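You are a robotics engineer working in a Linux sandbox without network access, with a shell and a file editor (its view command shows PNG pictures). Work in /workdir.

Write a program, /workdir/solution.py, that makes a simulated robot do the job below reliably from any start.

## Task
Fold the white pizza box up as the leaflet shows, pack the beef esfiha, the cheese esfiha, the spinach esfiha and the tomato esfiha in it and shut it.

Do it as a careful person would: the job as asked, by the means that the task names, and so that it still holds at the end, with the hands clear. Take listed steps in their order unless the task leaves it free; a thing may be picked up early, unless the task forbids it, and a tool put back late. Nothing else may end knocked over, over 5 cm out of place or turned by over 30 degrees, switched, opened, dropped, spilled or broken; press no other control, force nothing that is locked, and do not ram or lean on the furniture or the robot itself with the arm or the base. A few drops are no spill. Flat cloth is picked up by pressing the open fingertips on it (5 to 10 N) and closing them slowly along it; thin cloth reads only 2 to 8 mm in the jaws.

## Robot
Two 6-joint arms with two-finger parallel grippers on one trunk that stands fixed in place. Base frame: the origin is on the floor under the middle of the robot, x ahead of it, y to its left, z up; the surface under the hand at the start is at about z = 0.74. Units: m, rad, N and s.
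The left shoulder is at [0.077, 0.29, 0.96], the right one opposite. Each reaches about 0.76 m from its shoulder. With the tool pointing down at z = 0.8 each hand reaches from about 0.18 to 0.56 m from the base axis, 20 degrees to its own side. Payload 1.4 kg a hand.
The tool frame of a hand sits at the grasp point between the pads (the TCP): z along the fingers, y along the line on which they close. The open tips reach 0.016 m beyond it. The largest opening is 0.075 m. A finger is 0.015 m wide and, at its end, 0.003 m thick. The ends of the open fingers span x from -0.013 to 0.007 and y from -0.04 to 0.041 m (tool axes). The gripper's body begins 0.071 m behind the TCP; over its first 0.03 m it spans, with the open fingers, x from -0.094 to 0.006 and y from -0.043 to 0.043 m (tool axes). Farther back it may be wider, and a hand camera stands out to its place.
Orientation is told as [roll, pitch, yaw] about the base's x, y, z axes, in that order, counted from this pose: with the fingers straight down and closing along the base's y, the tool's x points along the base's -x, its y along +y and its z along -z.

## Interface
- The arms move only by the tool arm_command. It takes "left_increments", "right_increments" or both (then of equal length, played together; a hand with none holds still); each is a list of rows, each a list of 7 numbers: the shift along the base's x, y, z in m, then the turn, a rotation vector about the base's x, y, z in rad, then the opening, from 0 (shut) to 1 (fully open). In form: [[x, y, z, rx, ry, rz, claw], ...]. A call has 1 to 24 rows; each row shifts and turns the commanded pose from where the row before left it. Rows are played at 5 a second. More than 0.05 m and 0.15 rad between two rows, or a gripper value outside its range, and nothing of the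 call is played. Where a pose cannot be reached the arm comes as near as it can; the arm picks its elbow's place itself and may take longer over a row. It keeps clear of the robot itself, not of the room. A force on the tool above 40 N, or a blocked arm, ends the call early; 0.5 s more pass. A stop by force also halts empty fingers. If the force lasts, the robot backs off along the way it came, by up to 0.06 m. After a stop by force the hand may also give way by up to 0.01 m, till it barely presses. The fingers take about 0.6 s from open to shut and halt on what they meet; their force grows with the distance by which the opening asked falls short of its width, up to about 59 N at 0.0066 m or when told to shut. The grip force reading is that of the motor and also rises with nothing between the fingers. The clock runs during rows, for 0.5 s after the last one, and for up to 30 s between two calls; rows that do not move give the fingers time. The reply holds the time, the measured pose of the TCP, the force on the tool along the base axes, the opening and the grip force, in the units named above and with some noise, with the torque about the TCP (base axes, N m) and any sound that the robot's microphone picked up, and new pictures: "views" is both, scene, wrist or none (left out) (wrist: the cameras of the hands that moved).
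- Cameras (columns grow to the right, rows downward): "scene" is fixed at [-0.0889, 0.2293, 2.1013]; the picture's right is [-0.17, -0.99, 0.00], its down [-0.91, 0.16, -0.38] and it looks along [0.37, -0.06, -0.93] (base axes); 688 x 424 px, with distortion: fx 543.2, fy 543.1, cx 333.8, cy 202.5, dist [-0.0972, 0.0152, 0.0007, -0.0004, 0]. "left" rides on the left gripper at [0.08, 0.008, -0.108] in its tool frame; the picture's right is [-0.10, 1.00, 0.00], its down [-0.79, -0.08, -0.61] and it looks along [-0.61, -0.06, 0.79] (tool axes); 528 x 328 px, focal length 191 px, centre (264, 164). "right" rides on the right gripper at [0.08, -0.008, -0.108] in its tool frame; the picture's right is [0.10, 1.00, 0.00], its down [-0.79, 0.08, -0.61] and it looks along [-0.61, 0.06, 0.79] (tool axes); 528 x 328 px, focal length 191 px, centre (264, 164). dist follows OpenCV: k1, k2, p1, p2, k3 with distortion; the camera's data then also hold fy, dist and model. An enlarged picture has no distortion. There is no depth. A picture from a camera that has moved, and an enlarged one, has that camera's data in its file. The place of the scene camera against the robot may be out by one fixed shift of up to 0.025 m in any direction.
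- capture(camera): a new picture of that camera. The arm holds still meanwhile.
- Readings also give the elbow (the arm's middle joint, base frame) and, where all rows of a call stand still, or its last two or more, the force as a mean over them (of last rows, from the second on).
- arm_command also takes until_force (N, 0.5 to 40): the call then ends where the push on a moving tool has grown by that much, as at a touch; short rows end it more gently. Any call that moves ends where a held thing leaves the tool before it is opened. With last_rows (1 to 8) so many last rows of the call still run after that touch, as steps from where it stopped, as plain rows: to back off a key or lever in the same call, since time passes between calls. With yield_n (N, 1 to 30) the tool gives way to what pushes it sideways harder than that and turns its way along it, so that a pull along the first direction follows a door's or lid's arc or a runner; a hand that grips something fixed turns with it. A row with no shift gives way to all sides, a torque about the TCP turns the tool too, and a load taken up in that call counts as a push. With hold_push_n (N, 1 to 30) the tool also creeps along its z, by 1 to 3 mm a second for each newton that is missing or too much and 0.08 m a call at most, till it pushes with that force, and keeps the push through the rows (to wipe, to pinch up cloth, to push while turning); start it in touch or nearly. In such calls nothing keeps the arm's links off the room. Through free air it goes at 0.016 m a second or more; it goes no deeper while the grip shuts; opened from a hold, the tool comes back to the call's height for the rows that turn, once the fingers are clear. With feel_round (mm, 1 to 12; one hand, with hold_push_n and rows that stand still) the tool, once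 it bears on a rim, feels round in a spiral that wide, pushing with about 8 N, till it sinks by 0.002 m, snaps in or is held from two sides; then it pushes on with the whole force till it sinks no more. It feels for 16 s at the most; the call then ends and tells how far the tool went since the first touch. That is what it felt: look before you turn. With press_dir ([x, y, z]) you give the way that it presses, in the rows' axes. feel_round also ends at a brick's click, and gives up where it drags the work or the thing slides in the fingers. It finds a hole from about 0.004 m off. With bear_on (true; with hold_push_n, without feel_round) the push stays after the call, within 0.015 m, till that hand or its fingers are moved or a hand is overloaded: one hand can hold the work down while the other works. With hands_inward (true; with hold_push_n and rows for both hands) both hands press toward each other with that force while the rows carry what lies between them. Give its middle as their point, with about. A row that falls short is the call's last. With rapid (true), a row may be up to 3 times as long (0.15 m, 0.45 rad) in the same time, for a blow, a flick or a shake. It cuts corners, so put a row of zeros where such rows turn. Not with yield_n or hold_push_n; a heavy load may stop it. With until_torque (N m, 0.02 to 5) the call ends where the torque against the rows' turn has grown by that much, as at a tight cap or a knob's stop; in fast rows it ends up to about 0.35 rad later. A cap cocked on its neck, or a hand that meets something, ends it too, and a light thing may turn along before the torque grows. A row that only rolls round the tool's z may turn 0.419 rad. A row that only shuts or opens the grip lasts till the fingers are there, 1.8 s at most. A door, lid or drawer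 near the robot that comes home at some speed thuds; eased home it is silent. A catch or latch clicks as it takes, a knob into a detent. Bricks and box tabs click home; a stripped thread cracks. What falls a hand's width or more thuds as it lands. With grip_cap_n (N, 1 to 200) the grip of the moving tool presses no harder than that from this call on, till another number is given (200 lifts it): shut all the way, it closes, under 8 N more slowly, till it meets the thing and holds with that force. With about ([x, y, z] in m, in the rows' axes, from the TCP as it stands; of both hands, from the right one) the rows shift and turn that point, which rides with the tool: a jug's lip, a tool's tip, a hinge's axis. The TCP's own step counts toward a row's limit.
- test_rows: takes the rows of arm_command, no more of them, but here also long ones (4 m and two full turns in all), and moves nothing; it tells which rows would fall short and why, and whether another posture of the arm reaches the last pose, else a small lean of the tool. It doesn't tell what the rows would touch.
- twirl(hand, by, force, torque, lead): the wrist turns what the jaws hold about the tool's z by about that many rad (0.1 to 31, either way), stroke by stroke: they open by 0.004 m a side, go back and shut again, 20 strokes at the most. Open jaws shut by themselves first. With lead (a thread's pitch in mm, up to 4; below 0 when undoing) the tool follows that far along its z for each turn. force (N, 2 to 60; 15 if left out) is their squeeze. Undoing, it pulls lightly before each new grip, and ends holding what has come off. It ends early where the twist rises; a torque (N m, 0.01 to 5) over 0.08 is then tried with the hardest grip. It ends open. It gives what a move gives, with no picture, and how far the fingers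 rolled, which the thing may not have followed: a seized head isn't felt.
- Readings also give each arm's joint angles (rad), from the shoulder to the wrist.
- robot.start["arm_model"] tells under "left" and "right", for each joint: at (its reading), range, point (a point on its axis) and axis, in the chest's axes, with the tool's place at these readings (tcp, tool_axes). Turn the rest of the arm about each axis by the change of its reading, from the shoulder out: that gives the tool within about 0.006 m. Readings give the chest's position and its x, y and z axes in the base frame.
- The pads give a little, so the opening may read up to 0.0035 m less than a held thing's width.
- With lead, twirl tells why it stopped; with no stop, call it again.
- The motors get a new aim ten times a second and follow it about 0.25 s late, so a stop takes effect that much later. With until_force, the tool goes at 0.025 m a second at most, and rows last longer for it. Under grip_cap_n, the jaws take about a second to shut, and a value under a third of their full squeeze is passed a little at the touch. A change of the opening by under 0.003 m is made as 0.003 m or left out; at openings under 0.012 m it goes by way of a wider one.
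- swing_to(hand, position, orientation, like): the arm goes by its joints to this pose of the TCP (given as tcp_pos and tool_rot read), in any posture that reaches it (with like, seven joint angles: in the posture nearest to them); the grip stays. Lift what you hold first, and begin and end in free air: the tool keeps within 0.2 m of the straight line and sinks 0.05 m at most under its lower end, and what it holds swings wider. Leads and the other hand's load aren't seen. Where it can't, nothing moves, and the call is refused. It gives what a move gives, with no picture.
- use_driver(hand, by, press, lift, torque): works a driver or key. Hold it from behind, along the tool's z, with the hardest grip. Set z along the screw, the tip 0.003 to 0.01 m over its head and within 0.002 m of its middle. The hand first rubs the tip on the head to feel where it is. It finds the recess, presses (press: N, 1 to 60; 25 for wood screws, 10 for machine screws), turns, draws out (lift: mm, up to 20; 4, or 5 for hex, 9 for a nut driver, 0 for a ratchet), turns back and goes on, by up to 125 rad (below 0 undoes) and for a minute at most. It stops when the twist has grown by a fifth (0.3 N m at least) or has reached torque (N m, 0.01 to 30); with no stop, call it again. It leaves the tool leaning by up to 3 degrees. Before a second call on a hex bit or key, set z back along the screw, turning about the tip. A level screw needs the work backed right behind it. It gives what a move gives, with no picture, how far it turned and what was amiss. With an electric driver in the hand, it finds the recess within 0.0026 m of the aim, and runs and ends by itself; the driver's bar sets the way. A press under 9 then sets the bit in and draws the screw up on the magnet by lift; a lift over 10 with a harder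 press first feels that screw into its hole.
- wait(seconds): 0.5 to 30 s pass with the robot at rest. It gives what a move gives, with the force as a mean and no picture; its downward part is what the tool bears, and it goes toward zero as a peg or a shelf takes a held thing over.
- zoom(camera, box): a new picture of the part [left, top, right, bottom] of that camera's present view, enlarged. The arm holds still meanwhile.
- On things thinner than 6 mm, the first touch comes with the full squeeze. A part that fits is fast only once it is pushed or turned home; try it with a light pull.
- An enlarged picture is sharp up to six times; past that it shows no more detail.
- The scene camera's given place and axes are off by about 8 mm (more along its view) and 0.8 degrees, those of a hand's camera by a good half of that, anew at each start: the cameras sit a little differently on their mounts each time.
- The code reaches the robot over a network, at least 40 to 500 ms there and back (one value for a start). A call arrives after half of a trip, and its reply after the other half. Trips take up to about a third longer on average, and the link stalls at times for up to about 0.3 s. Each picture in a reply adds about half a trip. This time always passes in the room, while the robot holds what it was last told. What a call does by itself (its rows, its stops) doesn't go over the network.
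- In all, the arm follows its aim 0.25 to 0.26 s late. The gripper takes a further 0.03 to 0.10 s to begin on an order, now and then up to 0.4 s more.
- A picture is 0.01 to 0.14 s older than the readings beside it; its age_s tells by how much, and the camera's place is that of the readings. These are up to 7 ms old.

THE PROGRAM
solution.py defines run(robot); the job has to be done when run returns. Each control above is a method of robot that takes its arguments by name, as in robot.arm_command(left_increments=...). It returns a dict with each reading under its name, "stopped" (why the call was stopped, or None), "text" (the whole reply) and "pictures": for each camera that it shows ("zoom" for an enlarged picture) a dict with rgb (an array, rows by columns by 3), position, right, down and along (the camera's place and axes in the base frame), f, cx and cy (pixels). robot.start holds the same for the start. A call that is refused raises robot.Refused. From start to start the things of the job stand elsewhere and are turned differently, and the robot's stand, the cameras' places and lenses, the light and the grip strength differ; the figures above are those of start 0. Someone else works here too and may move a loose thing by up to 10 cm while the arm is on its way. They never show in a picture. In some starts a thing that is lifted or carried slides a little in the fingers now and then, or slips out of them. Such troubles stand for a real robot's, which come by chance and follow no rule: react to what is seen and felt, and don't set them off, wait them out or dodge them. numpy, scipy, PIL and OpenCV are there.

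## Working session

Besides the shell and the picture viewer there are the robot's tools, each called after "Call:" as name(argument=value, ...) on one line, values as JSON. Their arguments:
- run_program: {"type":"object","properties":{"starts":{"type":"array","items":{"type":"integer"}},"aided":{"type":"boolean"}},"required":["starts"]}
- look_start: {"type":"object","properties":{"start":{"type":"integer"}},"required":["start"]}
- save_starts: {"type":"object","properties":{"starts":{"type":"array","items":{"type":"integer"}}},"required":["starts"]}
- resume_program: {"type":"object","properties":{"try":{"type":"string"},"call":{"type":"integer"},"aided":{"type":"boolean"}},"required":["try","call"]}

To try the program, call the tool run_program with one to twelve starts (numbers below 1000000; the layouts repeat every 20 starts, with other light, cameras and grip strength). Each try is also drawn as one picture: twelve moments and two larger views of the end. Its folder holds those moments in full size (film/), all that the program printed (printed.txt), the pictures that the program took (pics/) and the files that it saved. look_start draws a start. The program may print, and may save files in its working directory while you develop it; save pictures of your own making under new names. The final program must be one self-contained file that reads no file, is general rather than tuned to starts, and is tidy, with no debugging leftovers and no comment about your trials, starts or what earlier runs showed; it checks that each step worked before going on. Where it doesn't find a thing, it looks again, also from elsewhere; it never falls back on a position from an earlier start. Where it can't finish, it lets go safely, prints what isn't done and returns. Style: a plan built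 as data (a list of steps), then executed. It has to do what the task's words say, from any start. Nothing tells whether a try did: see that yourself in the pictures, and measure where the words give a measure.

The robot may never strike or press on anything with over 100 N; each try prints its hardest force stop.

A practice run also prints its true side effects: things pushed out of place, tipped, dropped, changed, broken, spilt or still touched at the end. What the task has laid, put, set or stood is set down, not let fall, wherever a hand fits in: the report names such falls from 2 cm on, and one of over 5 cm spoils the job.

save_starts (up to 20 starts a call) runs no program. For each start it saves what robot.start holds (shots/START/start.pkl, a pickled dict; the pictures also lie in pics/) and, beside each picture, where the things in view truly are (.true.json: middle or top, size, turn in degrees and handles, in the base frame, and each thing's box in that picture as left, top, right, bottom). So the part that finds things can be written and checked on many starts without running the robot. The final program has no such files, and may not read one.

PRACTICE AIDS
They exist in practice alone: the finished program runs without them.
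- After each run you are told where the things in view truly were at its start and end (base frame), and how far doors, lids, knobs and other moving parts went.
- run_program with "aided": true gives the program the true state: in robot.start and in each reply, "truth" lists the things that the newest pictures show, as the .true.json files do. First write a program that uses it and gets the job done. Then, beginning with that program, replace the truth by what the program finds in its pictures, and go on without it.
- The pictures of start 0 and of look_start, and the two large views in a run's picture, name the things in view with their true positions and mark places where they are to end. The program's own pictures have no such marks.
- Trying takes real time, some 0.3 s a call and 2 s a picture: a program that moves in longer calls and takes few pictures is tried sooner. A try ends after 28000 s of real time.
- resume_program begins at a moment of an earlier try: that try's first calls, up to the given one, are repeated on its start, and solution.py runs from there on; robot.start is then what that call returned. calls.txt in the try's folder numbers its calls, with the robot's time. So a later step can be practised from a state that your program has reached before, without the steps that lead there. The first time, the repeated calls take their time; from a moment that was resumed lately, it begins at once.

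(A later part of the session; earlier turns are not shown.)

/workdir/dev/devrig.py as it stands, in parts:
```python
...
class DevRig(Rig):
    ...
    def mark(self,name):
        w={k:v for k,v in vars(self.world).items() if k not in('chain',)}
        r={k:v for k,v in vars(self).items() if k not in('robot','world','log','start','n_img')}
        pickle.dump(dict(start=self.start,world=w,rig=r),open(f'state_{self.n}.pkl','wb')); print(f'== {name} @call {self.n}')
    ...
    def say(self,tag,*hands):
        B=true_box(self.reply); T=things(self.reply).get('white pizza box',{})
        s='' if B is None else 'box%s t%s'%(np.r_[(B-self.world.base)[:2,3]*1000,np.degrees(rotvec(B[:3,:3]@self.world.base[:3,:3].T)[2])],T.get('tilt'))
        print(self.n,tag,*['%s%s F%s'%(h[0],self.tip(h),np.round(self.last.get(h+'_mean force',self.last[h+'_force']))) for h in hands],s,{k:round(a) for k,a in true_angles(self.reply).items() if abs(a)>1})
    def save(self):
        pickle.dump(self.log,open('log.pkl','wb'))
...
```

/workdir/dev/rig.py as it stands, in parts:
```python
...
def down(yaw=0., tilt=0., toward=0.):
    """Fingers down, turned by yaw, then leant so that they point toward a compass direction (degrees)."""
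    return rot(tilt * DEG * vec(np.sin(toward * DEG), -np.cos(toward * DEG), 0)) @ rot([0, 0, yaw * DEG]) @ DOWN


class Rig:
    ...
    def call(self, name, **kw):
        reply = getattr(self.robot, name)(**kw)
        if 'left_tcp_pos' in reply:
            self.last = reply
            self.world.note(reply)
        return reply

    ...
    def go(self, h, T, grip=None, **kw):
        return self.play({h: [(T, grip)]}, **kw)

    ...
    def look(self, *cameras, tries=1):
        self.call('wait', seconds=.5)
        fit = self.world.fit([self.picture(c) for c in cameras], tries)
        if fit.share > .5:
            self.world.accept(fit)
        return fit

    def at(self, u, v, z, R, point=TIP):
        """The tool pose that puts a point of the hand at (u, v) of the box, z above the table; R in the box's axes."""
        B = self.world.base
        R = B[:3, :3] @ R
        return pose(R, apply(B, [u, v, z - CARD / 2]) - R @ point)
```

```bash
cd /workdir/dev; cat vis.py world.py
```

```text
from model import *


class View:
    """A picture with its camera; T is the present belief of the camera's pose."""

    def __init__(self, pic, T=None, hidden=None):
        u, _, vt = np.linalg.svd(np.c_[pic['right'], pic['down'], pic['along']])
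        self.given = pose(u @ vt, pic['position'])
        self.T = self.given.copy() if T is None else T
        self.f, self.c = float(pic['f']), vec(pic['cx'] - .5, pic['cy'] - .5)
        self.rgb = np.ascontiguousarray(pic['rgb'])
        self.size = vec(*self.rgb.shape[1::-1])
        if pic.get('dist') is not None:
            K = np.array([[self.f, 0, self.c[0]], [0, pic.get('fy', self.f), self.c[1]], [0, 0, 1]])
            flat = np.array([[self.f, 0, self.c[0]], [0, self.f, self.c[1]], [0, 0, 1]])
            self.rgb = cv2.undistort(self.rgb, K, np.asarray(pic['dist'], float), None, flat)
        self.gray = cv2.GaussianBlur(self.rgb.astype('f4').mean(2), (0, 0), .7) + 25
        self.hidden = np.zeros(self.gray.shape, bool) if hidden is None else hidden
        self._near = None

    def project(self, pts):
        q = apply(inv(self.T), pts)
        return q[..., :2] / np.maximum(q[..., 2:], 1e-3) * self.f + self.c, q[..., 2]

    def rays(self, px):
        d = (np.asarray(px, float) - self.c) / self.f
        return np.concatenate([d, np.ones(d.shape[:-1] + (1,))], -1) @ self.T[:3, :3].T

    def on_level(self, px, z):
        d = self.rays(px)
        return self.T[:3, 3] + d * ((z - self.T[2, 3]) / d[..., 2:])

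    def sees(self, px, depth, rim=3):
        ok = (depth > .02) & (px >= rim).all(-1) & (px < self.size - 1 - rim).all(-1)
        i = np.clip(px, 0, self.size - 1).astype(int)
        return ok & ~self.hidden[i[..., 1], i[..., 0]]

    def nearness(self):
        """Distance to the nearest edge, for 16 directions of the way from bright to dark."""
        if self._near is None:
            g = np.log(cv2.GaussianBlur(self.gray, (0, 0), .8))
            gx, gy = cv2.Sobel(g, cv2.CV_32F, 1, 0) / 8, cv2.Sobel(g, cv2.CV_32F, 0, 1) / 8
            edge = (cv2.Canny(np.int16(gx * 4000), np.int16(gy * 4000), 50, 110, L2gradient=True) > 0) & ~self.hidden
            way = np.arctan2(-gy, -gx)
            self._near = np.array([cv2.distanceTransform(np.uint8(~(edge & (np.cos(way - a) > .92))), cv2.DIST_L2, 3)
                                   for a in np.arange(16) * np.pi / 8])
        return self._near


def _rim_points(step=.006):
    """Points along the cut edges of the card: panel, place, outward direction."""
    names, pts, outs = [], [], []
    loops = [(k, p[3], 1) for k, p in PANELS.items()]
    loops += [('base', vec((a, -92), (b, -92), (b, -87.7), (a, -87.7)) / 1000, -1) for a, b in ((32, 68.2), (-68.2, -32))]
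    for name, o, sign in loops:
        nxt = np.roll(o, -1, 0)
        sign *= np.sign((o[:, 0] * nxt[:, 1] - o[:, 1] * nxt[:, 0]).sum())
        kin = [k for k, p in PANELS.items() if p[0] == name or k == PANELS[name][0]]
        for a, b in zip(o, nxt):
            length = np.linalg.norm(b - a)
            n = max(1, int(round(length / step)))
            out = sign * vec((b - a)[1], -(b - a)[0]) / length
            for t in (np.arange(n) + .5) / n if length > .004 else []:
                p = a + t * (b - a)
                if not any(inside(PANELS[k][3], p[None] + out * .0008)[0] for k in kin):
                    names.append(name), pts.append([*p, 0]), outs.append([*out, 0])
    return np.array(names), np.array(pts), np.array(outs)


def inside(outline, pts):
    a, b = outline, np.roll(outline, -1, 0)
    x, y = pts[:, :1], pts[:, 1:2]
    cross = (a[:, 1] > y) != (b[:, 1] > y)
    at = a[:, 0] + (y - a[:, 1]) * (b[:, 0] - a[:, 0]) / (b[:, 1] - a[:, 1] + 1e-12)
    return (cross & (x < at)).sum(1) % 2 == 1


RIM_PANEL, RIM_POINT, RIM_OUT = _rim_points()


def _lineage(name):
    return [] if name == 'base' else [name] + _lineage(PANELS[name][0])


RIM_MOVED_BY = np.array([[k in _lineage(n) for k in FOLDS] for n in RIM_PANEL])


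def card_along(poses, eye, pts):
    """For the ray from the eye through each point: where (1 = at the point) it meets each panel, or inf."""
    out = np.full((len(pts), len(poses)), np.inf)
    for j, (name, T) in enumerate(poses.items()):
        e, q = apply(inv(T), eye), apply(inv(T), pts)
        t = e[2] / (e[2] - q[:, 2] + 1e-12)
        hit = (t > 0) & inside(PANELS[name][3], e[:2] + t[:, None] * (q[:, :2] - e[:2]))
        out[hit, j] = t[hit]
    return out


def rim_in_view(view, base, angles):
    """The card's edges as this view should show them, with how they move with the camera, the box and its folds."""
    poses = panel_poses(base, angles)
    eye = view.T[:3, 3]
    P, out, up = np.zeros((3,) + RIM_POINT.shape)
    own = np.zeros((len(P), len(poses)), bool)
    for j, (name, T) in enumerate(poses.items()):
        m = own[:, j] = RIM_PANEL == name
        P[m], out[m], up[m] = apply(T, RIM_POINT[m]), RIM_OUT[m] @ T[:3, :3].T, T[:3, 2]
    ray = P - eye
    dist = np.linalg.norm(ray, axis=1)
    across = np.cross(ray, np.cross(out, up))
    across *= (np.sign((across * out).sum(1)) / np.linalg.norm(across, axis=1))[:, None]
    P = P - up * (CARD / 2 * np.sign((ray * up).sum(1)))[:, None]
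    px, depth = view.project(P)
    keep = view.sees(px, depth)
    t = card_along(poses, eye, P - across * .0005)
    keep &= ~((t < 1 - .002 / dist[:, None]) & ~own).any(1)
    t = card_along(poses, eye, P + across * np.maximum(3 * dist / view.f, .004)[:, None])
    t[own] = np.inf
    gap = (t.min(1) - 1) * dist
    keep &= gap > .006
    P, px, depth, out, up, across = P[keep], px[keep], depth[keep], out[keep], up[keep], across[keep]
    R = view.T[:3, :3]
    lens = (R.T[None, :2] - ((px - view.c) / view.f)[:, :, None] * R[:, 2]) * (view.f / depth)[:, None, None]
    along = np.einsum('nij,nj->ni', lens, np.cross(out, up))
    normal = along[:, ::-1] * [1, -1] / np.linalg.norm(along, axis=1)[:, None]
    normal *= np.sign(np.einsum('ni,nij,nj->n', normal, lens, across))[:, None]
    I = np.eye(3)
    moves = [np.broadcast_to(-a, P.shape) for a in I] + [np.cross(P - eye, a) for a in I]
    moves += [np.broadcast_to(a, P.shape) for a in I] + [np.cross(a, P - base[:3, 3]) for a in I]
    for j, name in enumerate(FOLDS):
        T, (_, point, axis, _) = poses[name], PANELS[name]
        moves.append(np.cross(T[:3, :3] @ axis, P - apply(T, point)) * RIM_MOVED_BY[keep, j:j + 1])
    return dict(px=px, normal=normal, free=np.isinf(gap[keep]), panel=RIM_PANEL[keep], P=P, idx=np.flatnonzero(keep), out=np.einsum('nij,nj->ni', lens, out), J=lens @ np.stack(moves, -1))


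def edge_offsets(view, rim, reach):
    """How far along its normal each rim point finds an edge, and how clear that edge is."""
    s = np.arange(-np.ceil(reach) - 2, np.ceil(reach) + 2.1, .5)
    n = rim['normal']
    at = rim['px'][:, None, None] + s[:, None, None] * n[:, None, None] + vec(-1.5, 0, 1.5)[:, None] * (n[:, ::-1] * [1, -1])[:, None, None]
    at = at.reshape(len(n), -1, 2).astype('f4')
    line = cv2.remap(view.gray, at, None, cv2.INTER_LINEAR, borderMode=cv2.BORDER_REPLICATE).reshape(len(n), -1, 3).mean(2)
    blind = cv2.remap(np.uint8(view.hidden), at, None, cv2.INTER_NEAREST).reshape(len(n), -1, 3).any(2)
    drop, s = (line[:, :-4] - line[:, 4:]) / line.mean(1, keepdims=True), s[2:-2]
    drop = np.where(rim['free'][:, None], np.maximum(drop, -.4 * drop), np.abs(drop)) * ~blind[:, 2:-2]
    peak = np.zeros_like(drop, bool)
    peak[:, 1:-1] = (drop[:, 1:-1] >= drop[:, :-2]) & (drop[:, 1:-1] > drop[:, 2:])
    best = np.clip((np.sqrt(drop) * peak * np.exp(-(s / reach) ** 2)).argmax(1), 1, len(s) - 2)
    a, b, c = (drop[np.arange(len(n)), best + k] for k in (-1, 0, 1))
    clear = np.clip((b - .02) / .08, 0, 1) * peak[np.arange(len(n)), best]
    return s[best] + .25 * np.clip((a - c) / (a - 2 * b + c - 1e-9), -1, 1), clear


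def nudged(T, d):
    return pose(rot(d[3:6]) @ T[:3, :3], T[:3, 3] + d[:3])


class Fit:
    """Fits the cameras' poses, the box's pose and its folds to the edges in some views.
    spread: a square root of the prior covariance; 6 rows a view, 6 for the box, one a fold."""

    def __init__(self, views, base, angles, spread):
        self.views, self.starts = views, [v.T.copy() for v in views]
        self.base0, self.angles0 = base, vec(*[angles.get(k, 0) for k in FOLDS])
        u, s, vt = np.linalg.svd(spread, full_matrices=False)
        self.S, self.basis = (u * s)[:, s > 1e-5], vt[s > 1e-5]
        self.set(np.zeros(self.S.shape[1]))

    def set(self, z):
        self.z, d, n = z, self.S @ z, 6 * len(self.views)
        for i, v in enumerate(self.views):
            v.T = nudged(self.starts[i], d[6 * i:])
        self.base = nudged(self.base0, d[n:])
        self.angles = dict(zip(FOLDS, self.angles0 + np.degrees(d[n + 6:])))

    def rims(self):
        out, n = [], 6 * len(self.views)
        for i, v in enumerate(self.views):
            rim = rim_in_view(v, self.base, self.angles)
            rim['J'] = rim['J'] @ np.r_[self.S[6 * i:6 * i + 6], self.S[n:]]
            if len(rim['px']):
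                out.append((v, rim))
        return out

    def refine(self, reaches=(8, 6, 4, 3, 2.5, 2, 2)):
        for reach in reaches:
            rows, self.found = [], []
            for v, rim in self.rims():
                off, clear = edge_offsets(v, rim, reach)
                rows.append((np.einsum('ni,nij->nj', rim['normal'], rim['J']), off, clear))
                self.found.append((v, rim, off, clear))
            if not rows:
                self.score = self.share = 0
                self.cov = np.eye(len(self.z))
                return self
            J, off, clear = (np.concatenate(x) for x in zip(*rows))
            step = np.zeros(len(self.z))
            for scale in (1, .6, .35, .3):
                w = clear / (1 + ((off - J @ step) / (scale * reach)) ** 2) ** 2 / max(1, reach / 2) ** 2
                H = J.T @ (J * w[:, None]) + np.eye(len(step))
                step = np.linalg.solve(H, J.T @ (w * off) - self.z)
            self.set(self.z + step)
        hit = clear * np.exp(-(off - J @ step) ** 2 / 1.5)
        self.share, self.cov = hit.mean(), np.linalg.inv(H)
        self.score = (hit - .35).sum() - .5 * self.z @ self.z
        return self

    def search(self, tries=4, seed=0):
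        """Random search over the whole spread, then refinement of the best guesses."""
        rng, best = np.random.default_rng(seed), None
        for attempt in range(tries + 1):
            self.set(np.zeros(len(self.z)))
            if attempt:
                zs = rng.normal(size=(1500, len(self.z)))
                for blur in (14, 10, 7, 5, 4, 3):
                    cost = (zs ** 2).sum(1) / 400
                    rims = self.rims()
                    for v, rim in rims:
                        pick = rng.permutation(len(rim['px']))[:120]
                        at = rim['px'][pick] + np.einsum('nij,sj->sni', rim['J'][pick], zs - self.z, optimize=True)
                        way = np.round(np.arctan2(*rim['normal'][pick].T[::-1]) * 8 / np.pi).astype(int) % 16
                        x, y = np.clip(at, 0, v.size - 1).astype(int).transpose(2, 0, 1)
                        d = v.nearness()[way, y, x]
                        d = np.where(rim['free'][pick], d, np.minimum(d, v.nearness()[(way + 8) % 16, y, x]))
                        miss = np.where(v.sees(at, np.ones(x.shape), 0), np.minimum(d / blur, 1), .75)
                        cost += miss.mean(1) * len(rim['px']) / sum(len(r['px']) for _, r in rims)
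                    top = zs[np.argsort(cost)[:40]]
                    self.set(top[:5].mean(0))
                    zs = top[rng.integers(0, 40, 1500) * rng.integers(0, 40, 1500) // 40]
                    zs = zs + rng.normal(size=(1500, 40)) @ (top - top.mean(0)) * .09 + .03 * rng.normal(size=zs.shape)
                self.set(top[0])
            self.refine()
            if best is None or self.score > best[0]:
                best = self.score, self.z
        self.set(best[1])
        return self.refine((2,))
from vis import *

HANDS = ('left', 'right')
DEG = np.pi / 180
ARM = {'left': 0, 'right': 30}
SCENE, BOX, FOLD, STATES = 60, 66, 72, 72 + len(FOLDS)
PLAY = vec(.25, .12, .15, .3, .35, .3) * DEG
APEX = vec(.005, .001, .0155)


def shifted(J, by):
    """The Jacobian of a point that lies 'by' from the one that J describes."""
    return np.r_[J[:3] + np.cross(J[3:].T, by).T, J[3:]]


class World:
    """A Kalman filter over the arms' errors, the cameras' mounts, the box's pose and its folds."""

    def __init__(self, start):
        self.chain = {h: Chain(start, h) for h in HANDS}
        self.mount = {h: inv(read_pose(start, h)) @ View(start['pictures'][h]).given for h in HANDS}
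        self.q = {h: self.chain[h].at.copy() for h in HANDS}
        self.seen_at = dict(self.q)
        self.opening = {h: .075 for h in HANDS}
        self.read = {h: read_pose(start, h) for h in HANDS}
        self.x = np.zeros(STATES)
        arm = np.r_[vec(1.3, 1.5, 1.5, 3, 1.5, 3) * DEG, vec(1, 1, 1, 1, 1, .7) * DEG, vec(0, .08, .15, 1, 2, 0) * DEG, PLAY, [.003] * 3, [.4 * DEG] * 3]
        self.P = np.diag(np.r_[arm, arm, [.015] * 3, [.8 * DEG] * 3, np.zeros(STATES - BOX)] ** 2)
        for h in HANDS:
            self.x[ARM[h] + 12:ARM[h] + 18] = vec(0, .1, .1, .4, -.5, 0) * DEG
            s, along = slice(ARM[h] + 24, ARM[h] + 27), self.mount[h][:3, 2]
            self.P[s, s] += np.outer(along, along) * .006 ** 2
        along = start['pictures']['scene']['along']
        self.P[SCENE:SCENE + 3, SCENE:SCENE + 3] += np.outer(along, along) * .015 ** 2
        self.base = box_pose(.4, .15, 0)
        self.angles = dict.fromkeys(FOLDS, 0.)

    def note(self, reply):
        for h in HANDS:
            self.q[h] = np.array(reply[h + '_joint angles'])[JOINTS]
            self.opening[h], self.read[h] = reply[h + '_opening'], read_pose(reply, h)

    def _terms(self, h, q):
        """How the joints' true angles depend on the state: offset, slope, sag under gravity, play."""
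        ch = self.chain[h]
        F = ch.frames(q)
        P = [apply(f, p) for f, p in zip(F, ch.points)]
        masses = [(1.3, (P[1] + P[2]) / 2), (.9, (P[2] + P[3]) / 2), (.45, (P[3] + P[4]) / 2), (.4, P[5]), (.7, apply(F[5] @ ch.tool, [-.04, 0, -.1]))]
        load = [sum(9.81 * m * ((c - P[j])[0] * a[1] - (c - P[j])[1] * a[0]) for m, c in masses[max(j - 1, 0):])
                for j, a in enumerate(f[:3, :3] @ a for f, a in zip(F, ch.axes))]
        return np.hstack([np.eye(6), np.diag(q - vec(.5, .7, 1.3, .9, 1.57, 0)), np.diag(load), np.eye(6)])

    def joint_error(self, h, q):
        return self._terms(h, q) @ self.x[ARM[h]:ARM[h] + 24]

    def true_of(self, h, T, q):
        """Where the tool truly is when it reads T at the joint angles q."""
        ch = self.chain[h]
        return ch.forward(q + self.joint_error(h, q))[0] @ inv(ch.forward(q)[0]) @ T

    def tool(self, h):
        return self.true_of(h, self.read[h], self.q[h])

    def aim_for(self, h, T, q):
        """The pose to command so that the tool truly gets to T; also the joints and how far it falls short."""
        ch = self.chain[h]
        true, short = ch.solve(T, q + self.joint_error(h, q), 0)
        for _ in range(2):
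            q = true - self.joint_error(h, q)
        return T @ inv(ch.forward(true)[0]) @ ch.forward(q)[0], q, short

    def camera_mount(self, h):
        return nudged(self.mount[h], self.x[ARM[h] + 24:ARM[h] + 30])

    def view(self, camera, pic):
        """A view, placed as well as is known, and the Jacobian of its pose."""
        v, A = View(pic), np.zeros((6, STATES))
        if camera == 'scene':
            v.T = nudged(v.given, self.x[SCENE:BOX])
            A[:, SCENE:BOX] = np.eye(6)
        else:
            q, i = self.q[camera], ARM[camera]
            keep = np.exp(-np.abs(q - self.seen_at[camera]) / .6 - .05)
            self.seen_at[camera] = q
            s = slice(i + 18, i + 24)
            self.x[s] *= keep
            self.P[s] *= keep[:, None]
            self.P[:, s] *= keep
            self.P[s, s] += np.diag(PLAY ** 2 * (1 - keep ** 2))
            tool = self.true_of(camera, v.given @ inv(self.mount[camera]), q)
            v.T = tool @ self.camera_mount(camera)
            J = self.chain[camera].forward(q + self.joint_error(camera, q))[1]
            A[:, i:i + 24] = shifted(J, v.T[:3, 3] - tool[:3, 3]) @ self._terms(camera, q)
            A[:, i + 24:i + 30] = np.kron(np.eye(2), tool[:3, :3])
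        v.A, v.camera = A, camera
        self._hide_arms(v)
        return v

    def _hide_arms(self, v):
        mask = np.zeros(v.hidden.shape, 'u1')
        for h in HANDS:
            tool, ch = self.tool(h), self.chain[h]
            parts = [apply(tool, s) for s in hand_shapes(self.opening[h])]
            if h == v.camera:
                parts = parts[:-2]
            else:
                P = [apply(f, p) for f, p in zip(ch.frames(self.q[h] + self.joint_error(h, self.q[h])), ch.points)]
                ball = block(*[(-.036, .036)] * 3)
                parts += [np.r_[a + ball, b + ball] for a, b in zip(P, P[1:] + [apply(tool, [-.045, 0, -.15])])]
            for part in parts:
                px, depth = v.project(part)
                if (depth > .02).sum() > 2:
                    hull = cv2.convexHull(np.int32(np.clip(px[depth > .02], -5000, 5000)))
                    cv2.fillConvexPoly(mask, hull, 1)
                    cv2.polylines(mask, [hull], True, 1, int(np.clip(.007 * v.f / depth.max(), 3, 40)))
        v.hidden = mask > 0

    def doubt(self, shift=0., turn=0., **folds):
        """Allows for the box having moved (m, degrees); folds: name=(angle, spread), in degrees."""
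        self.P[[BOX, BOX + 1, BOX + 5], [BOX, BOX + 1, BOX + 5]] += vec(shift, shift, turn * DEG) ** 2
        for name, (angle, spread) in folds.items():
            i = FOLD + FOLDS.index(name)
            self.angles[name], self.P[i], self.P[:, i] = self.angles[name] if angle is None else angle, 0, 0
            self.P[i, i] = (spread * DEG) ** 2

    def fit(self, views, tries=0):
        w, U = np.linalg.eigh(self.P)
        L = U * np.sqrt(np.maximum(w, 0))
        A = np.vstack([v.A for v in views] + [np.eye(STATES)[BOX:]])
        noise = np.eye(len(A), 6 * len(views)) * np.tile([.0003] * 3 + [.08 * DEG] * 3, len(views))
        fit = Fit(views, self.base, self.angles, np.hstack([A @ L, noise]))
        fit.gain = L @ fit.basis[:, :STATES].T
        return fit.search(tries) if tries else fit.refine()

    def accept(self, fit):
        self.x[:BOX] += (fit.gain @ fit.z)[:BOX]
        self.P = self.P - fit.gain @ (np.eye(len(fit.z)) - fit.cov) @ fit.gain.T
        self.base, self.angles = fit.base, fit.angles

    def see_tips(self, h, pic):
        """Places the hand's camera against the open fingertips, seen before a bright ground."""
        v = View(pic, self.camera_mount(h))
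        tips = (APEX + [0, self.opening[h] / 2, 0]) * vec((1, -1, 1), (1, 1, 1))
        seen = []
        for px in v.project(tips)[0]:
            x0, y0 = np.maximum(np.int32(px - 50), 0)
            patch = v.gray[y0:y0 + 100, x0:x0 + 100]
            dark, light = np.percentile(patch, [2, 70])
            _, label = cv2.connectedComponents(np.uint8(patch < dark + .3 * (light - dark)))
            finger = label == label[-1, patch[-1].argmin()]
            top = np.flatnonzero(finger.any(1))[0]
            if top < 2 or light < 1.4 * dark:
                return False
            seen += [x0 + np.nonzero(finger[top:top + 4])[1].mean(), y0 + top - .8]

        def shown(d):
            v.T = nudged(self.camera_mount(h), d)
            return v.project(tips)[0].ravel()
        s, d, H = slice(ARM[h] + 24, ARM[h] + 30), np.zeros(STATES), np.zeros((4, STATES))
        for _ in range(3):
            H[:, s] = np.array([(shown(d[s] + e) - shown(d[s])) / 1e-4 for e in np.eye(6) * 1e-4]).T
            K = self.P @ H.T @ np.linalg.inv(H @ self.P @ H.T + np.eye(4) * .7 ** 2)
            d = K @ (seen - shown(d[s]) + H @ d)
        self.tip_miss = seen - shown(d[s])
        if np.abs(self.tip_miss).max() > 3:
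            return False
        self.x[:BOX] += d[:BOX]
        self.base, self.P = nudged(self.base, d[BOX:]), self.P - K @ H @ self.P
        return True
```

```bash
cd /workdir/dev; cat devlib.py devrig.py e5.py b.sh build.sh mont.py
```

```text
from world import *
TN={'left side':'sideN','right side':'sideF','left front ear':'fearN','right front ear':'fearF','left back ear':'bearN','right back ear':'bearF','front wall':'front','wall top':'top','inner wall':'inner','back wall':'back','lid':'lid','left lid wing':'wingN','right lid wing':'wingF'}
def things(r):
    t=r.get('truth') or []
    return {x['name']:x for x in (t['things'] if isinstance(t,dict) else t)}
def true_angles(r):
    return {TN.get(k[16:],k[16:]):x['now'] for k,x in things(r).items() if 'now' in x}
def true_box(r):
    T=things(r)
    if 'white pizza box' not in T: return None
    b=T['white pizza box']; src=[[0,0]]; dst=[b['centre'][:2]]
    for k,p in (('left side',(-.0915,0)),('right side',(.0915,0)),('front wall',(0,-.0966)),('back wall',(0,.0966))):
        if 'white pizza box '+k in T: src.append(p); dst.append(T['white pizza box '+k]['pivot'][:2])
    src=np.array(src,float); dst=np.array(dst); yaw=np.radians(b['yaw'])
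    if len(src)>2:
        a=src-src.mean(0); c=dst-dst.mean(0)
        yaw=np.arctan2((a[:,0]*c[:,1]-a[:,1]*c[:,0]).sum(),(a*c).sum())
    t=dst.mean(0)-rot([0,0,yaw])[:2,:2]@src.mean(0)
    return box_pose(t[0],t[1],yaw)
def draw(fit_or_view, base=None, angles=None, found=None):
    v=fit_or_view; im=v.rgb.copy()
    im[v.hidden]=im[v.hidden]//2+np.uint8([0,0,60])
    rim=rim_in_view(v,base,angles)
    if len(rim['px']):
        off,clear=edge_offsets(v,rim,2)
        for p,o,c in zip(rim['px'],off,clear):
            cv2.circle(im,tuple(np.int32(np.round(p))),1,(0,220,0) if c>.3 and abs(o)<1.2 else (255,0,0),-1)
    return im
def sheet(ims,cols,path='/tmp/a.png',w=None):
    h,w0=ims[0].shape[:2]; w=w or w0; h=h*w//w0
    ims=[cv2.resize(i,(w,h),interpolation=cv2.INTER_AREA) for i in ims]
    while len(ims)%cols: ims.append(0*ims[0])
    cv2.imwrite(path,np.vstack([np.hstack(ims[i:i+cols]) for i in range(0,len(ims),cols)])[...,::-1])
from devlib import *
from rig import *
import pickle, os, time
np.set_printoptions(linewidth=200, suppress=True, precision=1)
class DevRig(Rig):
    def __init__(self, robot, resume=None):
        self.log=[]; self.n=0; self.n_img=0; self.quiet=False
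        if resume:
            d=pickle.load(open(resume,'rb'))
            class Fake: start=d['start']
            Rig.__init__(self,Fake); self.robot=robot; self.start=d['start']
            for k,v in d['world'].items(): setattr(self.world,k,v)
            for k,v in d['rig'].items(): setattr(self,k,v)
            if 'left_tcp_pos' in robot.start: self.last=robot.start; self.world.note(robot.start)
        else:
            Rig.__init__(self,robot); self.start=robot.start
    def mark(self,name):
        w={k:v for k,v in vars(self.world).items() if k not in('chain',)}
        r={k:v for k,v in vars(self).items() if k not in('robot','world','log','start','n_img')}
        pickle.dump(dict(start=self.start,world=w,rig=r),open(f'state_{self.n}.pkl','wb')); print(f'== {name} @call {self.n}')
    def call(self,name,**kw):
        before=dict(x=self.world.x.copy(),P=self.world.P.astype('f4'),base=self.world.base.copy(),angles=dict(self.world.angles),seen_at=dict(self.world.seen_at)) if name in('capture','zoom') else None
        r=Rig.call(self,name,**kw); self.n+=1
        self.log.append((self.n,name,{k:v for k,v in kw.items() if 'incr' not in k},{k:v for k,v in r.items() if k!='pictures'},before,r.get('pictures')))
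        self.reply=r
        if r.get('stopped'): print('STOP',self.n,r['stopped'])
        for line in r['text'].split('\n'):
            if any(w in line.lower() for w in('sound','click','thud','heard')): print('HEARD',self.n,line)
        return r
    def look(self,*cameras,**kw):
        T0={h:self.world.tool(h) for h in HANDS}
        f=Rig.look(self,*cameras,**kw)
        cv2.imwrite(f'fit_{self.n:03d}.jpg',np.hstack([cv2.resize(draw(v,f.base,f.angles),(528,328)) for v in f.views])[...,::-1])
        if not self.quiet: print('look',self.n,'%.2f'%f.share,*[str((self.world.tool(h)-T0[h])[:3,3]*1000) for h in cameras if h in HANDS],{k:round(a) for k,a in f.angles.items() if abs(a)>2})
        return f
    def tip(self,h,point=TIP):
        B=true_box(self.reply); B=self.world.base if B is None else B
        return (apply(inv(B)@self.world.tool(h),point)+[0,0,CARD/2])*1000
    def say(self,tag,*hands):
        B=true_box(self.reply); T=things(self.reply).get('white pizza box',{})
        s='' if B is None else 'box%s t%s'%(np.r_[(B-self.world.base)[:2,3]*1000,np.degrees(rotvec(B[:3,:3]@self.world.base[:3,:3].T)[2])],T.get('tilt'))
        print(self.n,tag,*['%s%s F%s'%(h[0],self.tip(h),np.round(self.last.get(h+'_mean force',self.last[h+'_force']))) for h in hands],s,{k:round(a) for k,a in true_angles(self.reply).items() if abs(a)>1})
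    def save(self):
        pickle.dump(self.log,open('log.pkl','wb'))
def calibrate(A):
    W=A.world; W.base=true_box(A.start)
    park={'left':pose(down(30),[0.25,0.5,.95]),'right':pose(down(0),[0.3,-0.3,.95])}
    A.go('right',park['right'])
    for h,ps in (('left',[(0,.08,.14,down(-30)),(0,.05,.04,down(0)),(-.02,0,.1,down(60)),(0,0,.08,down(-80))]),('right',[(0,-.08,.14,down(70,20,70)),(0,-.06,.04,down(70,20,70)),(0,-.12,.08,down(10,10,70))])):
        for i,p in enumerate(ps):
            A.go(h,A.at(*p),1); A.look(h,tries=2)
            if i==1:
                ok=W.see_tips(h,A.call('zoom',camera=h,box=[170,110,358,227])['pictures']['zoom']); print('tips',ok,W.tip_miss,W.x[ARM[h]+24:ARM[h]+27]*1000)
        A.go(h,pose(A.goal[h][:3,:3],A.goal[h][:3,3]+[0,0,.08])); A.go(h,park[h])
def run(robot):
    A=DevRig(robot); W=A.world
    calibrate(A); A.mark('calibrated')
    R=down(70,25,90)
    A.go('right',A.at(0,-.05,.08,R),0); A.go('right',A.at(0,-.05,.015,R),0); A.look('right')
    for z in (8,6,4,2,0,-2,-4,-6):
        A.go('right',A.at(0,-.05,z/1000,R),0); A.call('wait',seconds=.5); A.say('z%d'%z,'right')
    A.look('right'); A.say('pressed','right')
    R=down(90)
    A.go('left',A.at(-.145,.02,.08,R),0); A.go('left',A.at(-.145,.02,.012,R),0); A.look('left')
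    for z in (5,3,1,-1,-3):
        A.go('left',A.at(-.145,.02,z/1000,R),0); A.call('wait',seconds=.5); A.say('z%d'%z,'left')
    A.look('left'); A.say('pressed','left')
    A.go('left',A.at(-.145,.02,.0005,R),0); A.mark('ready')
    for u,z in ((142,.5),(140,.5),(138,.5),(136,.5),(136,3),(136,6),(135,10),(133,15)):
        A.go('left',A.at(-u/1000,.02,z/1000,R),0); A.say('u%d z%d'%(u,z),'left')
    A.call('capture',camera='scene')
    A.save()
#!/bin/bash
cd /workdir/dev; sed -i 's/(kin|mot|/(devrig|kin|mot|/;s/devrig|devrig|/devrig|/' build.sh; ./build.sh kin.py model.py vis.py world.py rig.py devlib.py devrig.py "$@"
#!/bin/bash
# usage: build.sh a.py b.py ... -> ../solution.py
cd /workdir/dev
cat "$@" | grep -vE '^from (devrig|kin|mot|vis|model|job|devlib|world|rig|food|seq) import' > ../solution.py
python3 -m py_compile ../solution.py
import sys
from PIL import Image
# mont.py cols width files... -> /tmp/a.png
cols=int(sys.argv[1]); w=int(sys.argv[2]); fs=sys.argv[3:]
ims=[Image.open(f).convert('RGB') for f in fs]
h=int(w*ims[0].size[1]/ims[0].size[0])
W=Image.new('RGB',(cols*w,h*((len(ims)+cols-1)//cols)))
for n,i in enumerate(ims): W.paste(i.resize((w,h),Image.LANCZOS),((n%cols)*w,(n//cols)*h))
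W.save('/tmp/a.png')
```

View /workdir/start0/pics/000_scene.png

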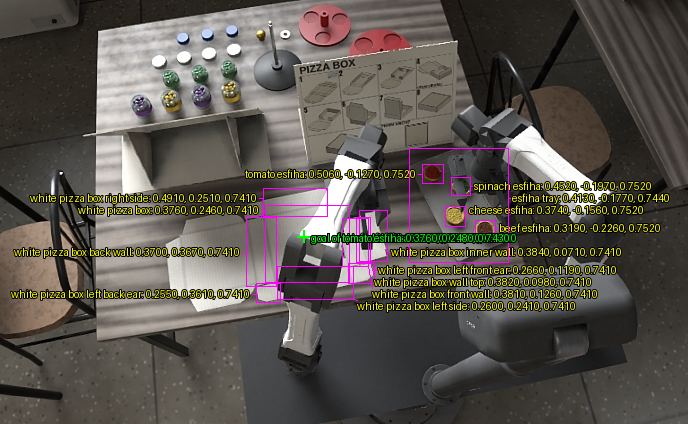

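```bash
cd /workdir; ls runs/008_start17 runs/008_start17/film | head -60; python3 -c "
import json
d=json.load(open('shots/17/pics/000_scene.true.json'))
t=d['things'] if isinstance(d,dict) else d
for x in t: print(json.dumps(x)[:330])
" | head -c 6000
```

```text
runs/008_start17:
calls.txt
film
film.png
fit_004.jpg
fit_007.jpg
fit_011.jpg
fit_014.jpg
fit_019.jpg
fit_022.jpg
fit_026.jpg
fit_032.jpg
fit_050.jpg
fit_054.jpg
fit_066.jpg
log.pkl
pics
printed.txt
solution.py
state_28.pkl
state_67.pkl

runs/008_start17/film:
00_0s.png
01_11s.png
02_17s.png
03_29s.png
04_35s.png
05_45s.png
06_50s.png
07_62s.png
08_67s.png
09_79s.png
10_85s.png
11_86s.png
{"name": "white pizza box", "centre": [0.381, 0.153, 0.741], "size": [0.183, 0.193, 0.003], "yaw": 14.0, "tilt": 0, "foot_top_z": [0.74, 0.743], "box": [231, 136, 323, 209]}
{"name": "beef esfiha", "centre": [0.253, -0.211, 0.752], "size": [0.054, 0.054, 0.017], "yaw": -97.0, "tilt": 0, "foot_top_z": [0.744, 0.761], "box": [421, 219, 448, 244]}
{"name": "white pizza box inside", "top": [0.381, 0.155, 0.743], "size": [0.156, 0.156], "yaw": 14.0}
{"name": "cheese esfiha", "centre": [0.327, -0.163, 0.752], "size": [0.054, 0.054, 0.017], "yaw": -27.0, "tilt": 0, "foot_top_z": [0.744, 0.761], "box": [402, 183, 428, 208]}
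{"name": "spinach esfiha", "centre": [0.388, -0.227, 0.752], "size": [0.054, 0.054, 0.017], "yaw": 43.0, "tilt": 0, "foot_top_z": [0.744, 0.761], "box": [432, 159, 458, 183]}
{"name": "tomato esfiha", "centre": [0.462, -0.179, 0.752], "size": [0.054, 0.054, 0.017], "yaw": 113.0, "tilt": 0, "foot_top_z": [0.744, 0.761], "box": [412, 124, 437, 149]}
{"name": "esfiha tray", "centre": [0.358, -0.195, 0.744], "size": [0.155, 0.3, 0.008], "yaw": -97.0, "tilt": 0, "foot_top_z": [0.74, 0.748], "box": [383, 113, 467, 257]}
{"name": "white pizza box left side", "centre": [0.269, 0.125, 0.741], "moves": "turns", "axis": [-0.24, 0.97, 0.0], "pivot": [0.293, 0.131, 0.741], "now": 0.0, "shut_open": [90.0, 0.0], "box": [237, 194, 325, 230]}
{"name": "white pizza box left front ear", "centre": [0.299, 0.006, 0.741], "handles": [[0.314, -0.013, 0.741]], "moves": "turns", "axis": [-0.97, -0.24, 0.0], "pivot": [0.291, 0.035, 0.741], "now": -0.0, "shut_open": [90.0, 0.0], "box": [322, 192, 351, 215]}
{"name": "white pizza box front wall", "centre": [0.41, 0.036, 0.741], "moves": "turns", "axis": [-0.97, -0.24, 0.0], "pivot": [0.405, 0.059, 0.741], "now": -0.0, "shut_open": [90.0, 0.0], "box": [318, 111, 345, 194]}
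{"name": "white pizza box wall top", "centre": [0.417, 0.009, 0.741], "moves": "turns", "axis": [-0.97, -0.24, 0.0], "pivot": [0.416, 0.013, 0.741], "now": -0.0, "shut_open": [90.0, 0.0], "box": [331, 113, 347, 190]}
{"name": "white pizza box inner wall", "centre": [0.424, -0.017, 0.741], "handles": [[0.427, -0.032, 0.741]], "moves": "turns", "axis": [-0.97, -0.24, 0.0], "pivot": [0.418, 0.006, 0.741], "now": 0.0, "shut_open": [90.0, 0.0], "box": [334, 111, 368, 189]}
{"name": "white pizza box left back ear", "centre": [0.24, 0.242, 0.741], "handles": [[0.245, 0.264, 0.741]], "moves": "turns", "axis": [0.97, 0.24, 0.0], "pivot": [0.246, 0.216, 0.741], "now": 0.0, "shut_open": [90.0, 0.0], "box": [213, 210, 240, 231]}
{"name": "white pizza box back wall", "centre": [0.352, 0.27, 0.741], "moves": "turns", "axis": [0.97, 0.24, 0.0], "pivot": [0.358, 0.247, 0.741], "now": -0.0, "shut_open": [90.0, 0.0], "box": [212, 169, 236, 212]}
{"name": "white pizza box right side", "centre": [0.494, 0.181, 0.741], "moves": "turns", "axis": [0.24, -0.97, 0.0], "pivot": [0.47, 0.175, 0.741], "now": 0.0, "shut_open": [90.0, 0.0]}
{"name": "white pizza box right front ear", "centre": [0.523, 0.062, 0.741], "handles": [[0.524, 0.039, 0.741]], "moves": "turns", "axis": [-0.97, -0.24, 0.0], "pivot": [0.517, 0.091, 0.741], "now": -0.0, "shut_open": [90.0, 0.0], "box": [310, 94, 335, 112]}
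```

```bash
cd /workdir; ls runs/002_start11/pics runs/003_start17/pics pics | head -80; python3 dev/mont.py 3 600 runs/008_start17/fit_032.jpg runs/008_start17/fit_050.jpg runs/008_start17/fit_007.jpg runs/008_start17/film/0[369]*.png
```

```text
pics:

runs/002_start11/pics:
000_left.json
000_left.png
000_right.json
000_right.png
000_scene.json
000_scene.png
001_zoom.json
001_zoom.png
002_zoom.json
002_zoom.png
003_zoom.json
003_zoom.png
004_zoom.json
004_zoom.png
005_zoom.json
005_zoom.png
006_zoom.json
006_zoom.png

runs/003_start17/pics:
000_left.json
000_left.png
000_right.json
000_right.png
000_scene.json
000_scene.png
```

View /tmp/a.png

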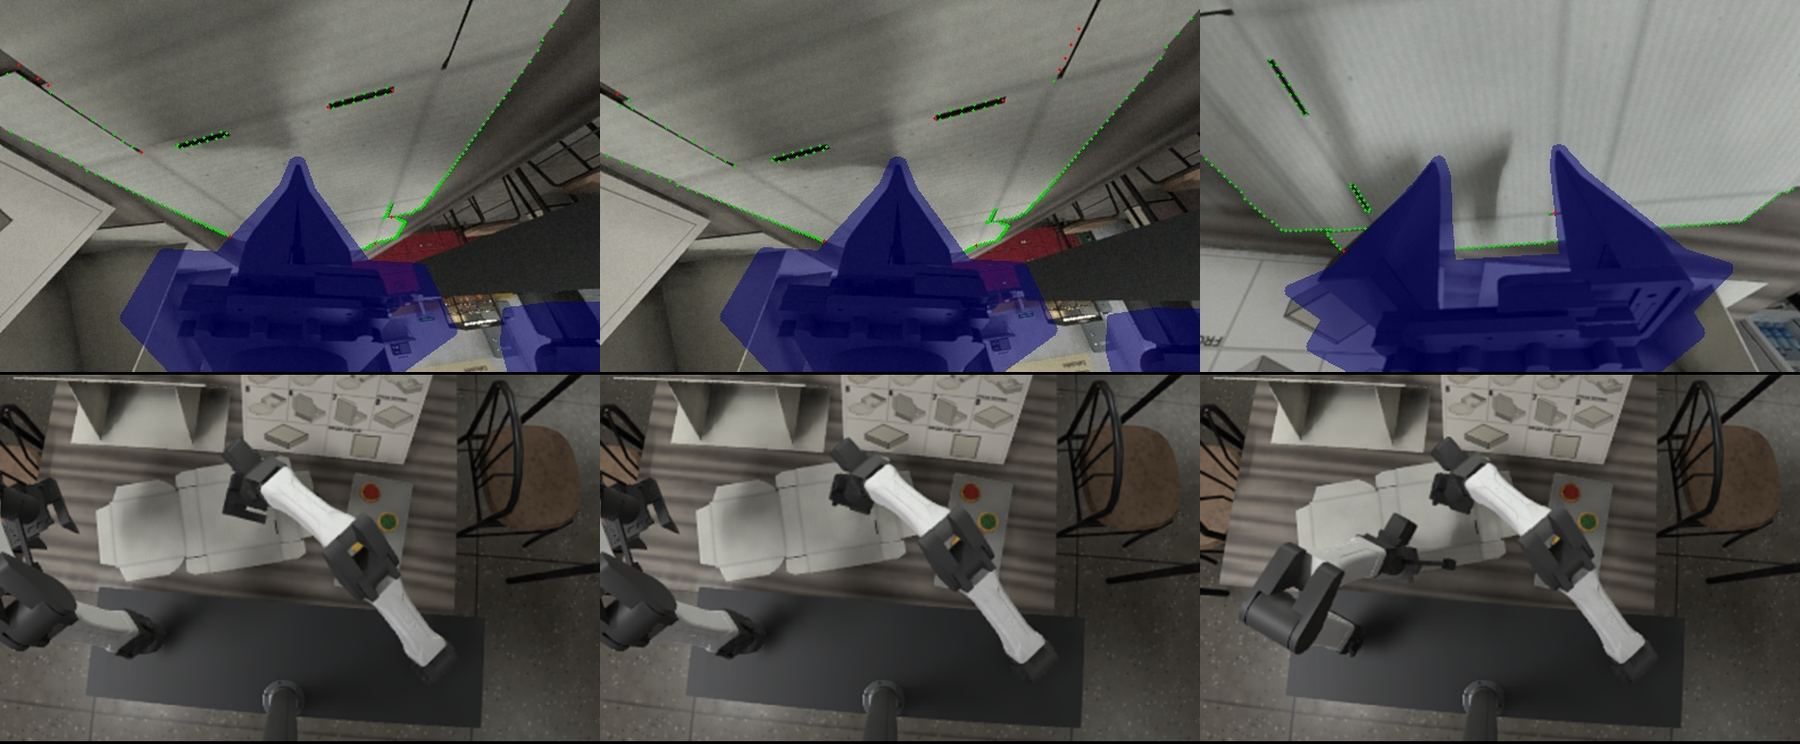

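```bash
cd /workdir; python3 dev/mont.py 3 600 runs/002_start11/pics/00[1-6]_zoom.png
```

```text
(no output)
```

View /tmp/a.png

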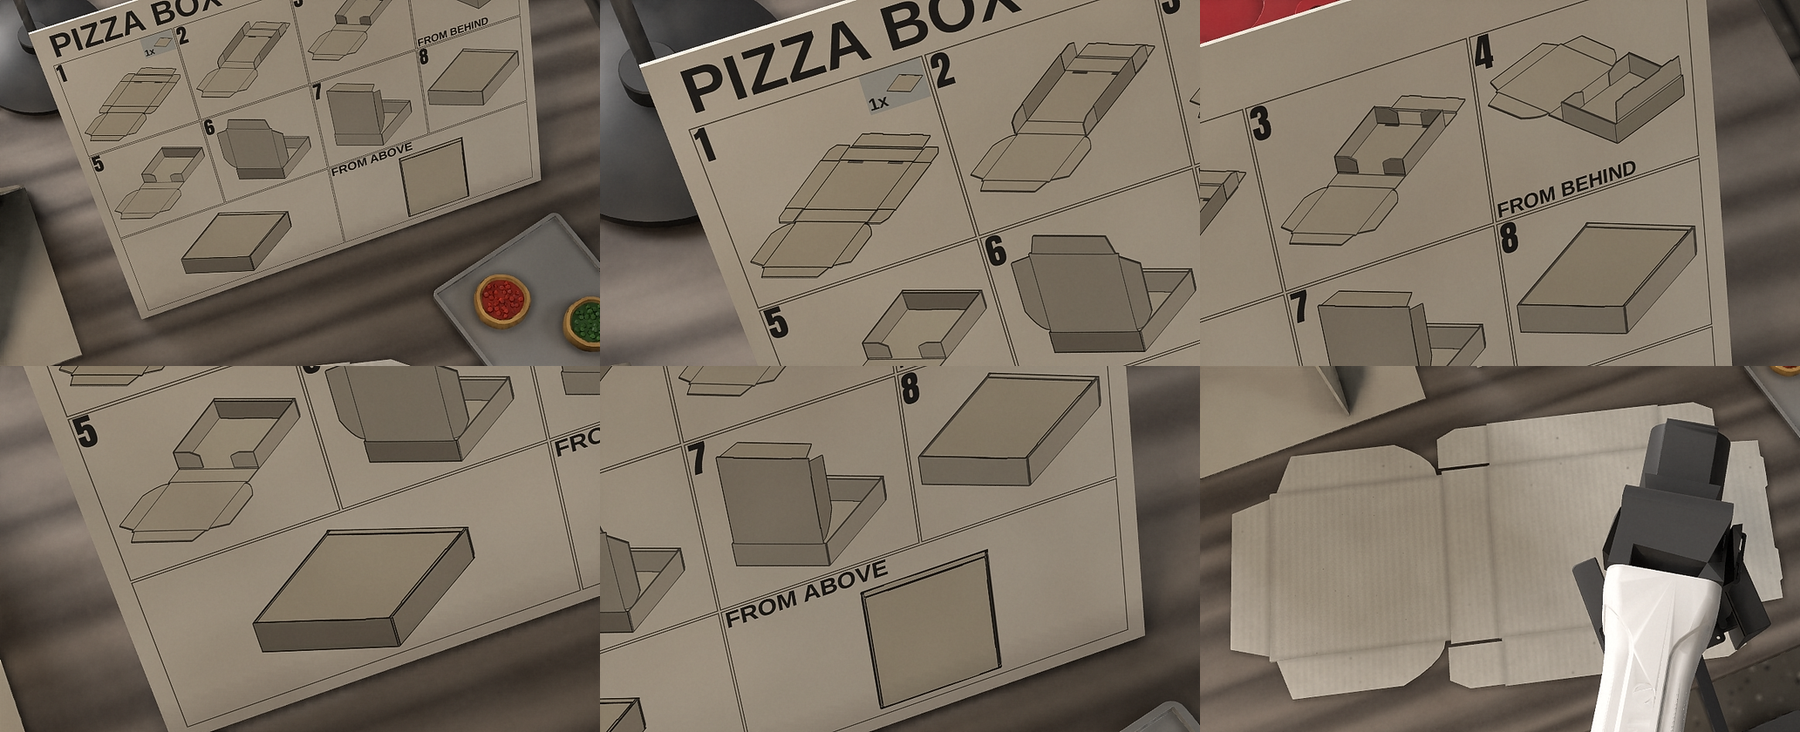

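```bash
cd /workdir/dev; sed -i "s/'right lid wing':'wingF'}/'right lid wing':'wingF','lid flap':'flap'}/" devlib.py
cat > e6.py <<'E'
def run(robot):
    A=DevRig(robot,resume='/workdir/runs/008_start17/state_28.pkl'); W=A.world
    R=down(70,25,90)
    A.go('right',A.at(0,-.05,.08,R),0); A.go('right',A.at(0,-.05,.015,R),0); A.look('right')
    A.go('right',A.at(0,-.05,-.004,R),0); A.call('wait',seconds=.5); A.say('pressed','right')
    R=down(-90)
    A.go('left',A.at(-.146,.02,.08,R),0); A.go('left',A.at(-.146,.02,.012,R),0); A.look('left')
    for z in (5,3,1,-1,-3):
        A.go('left',A.at(-.146,.02,z/1000,R),0); A.say('z%d'%z,'left')
    A.go('left',A.at(-.146,.02,.001,R),0); A.mark('ready')
    for u,z in ((142,1),(140,1),(138,1),(136,1),(136,4),(136,7),(135,11),(133,16),(128,24),(120,30),(110,33),(100,33),(95,33),(110,33),(130,33)):
        A.go('left',A.at(-u/1000,.02,z/1000,R),0); A.say('u%d z%d'%(u,z),'left')
    A.save()
E
./b.sh e6.py
```

```text
(no output)
```

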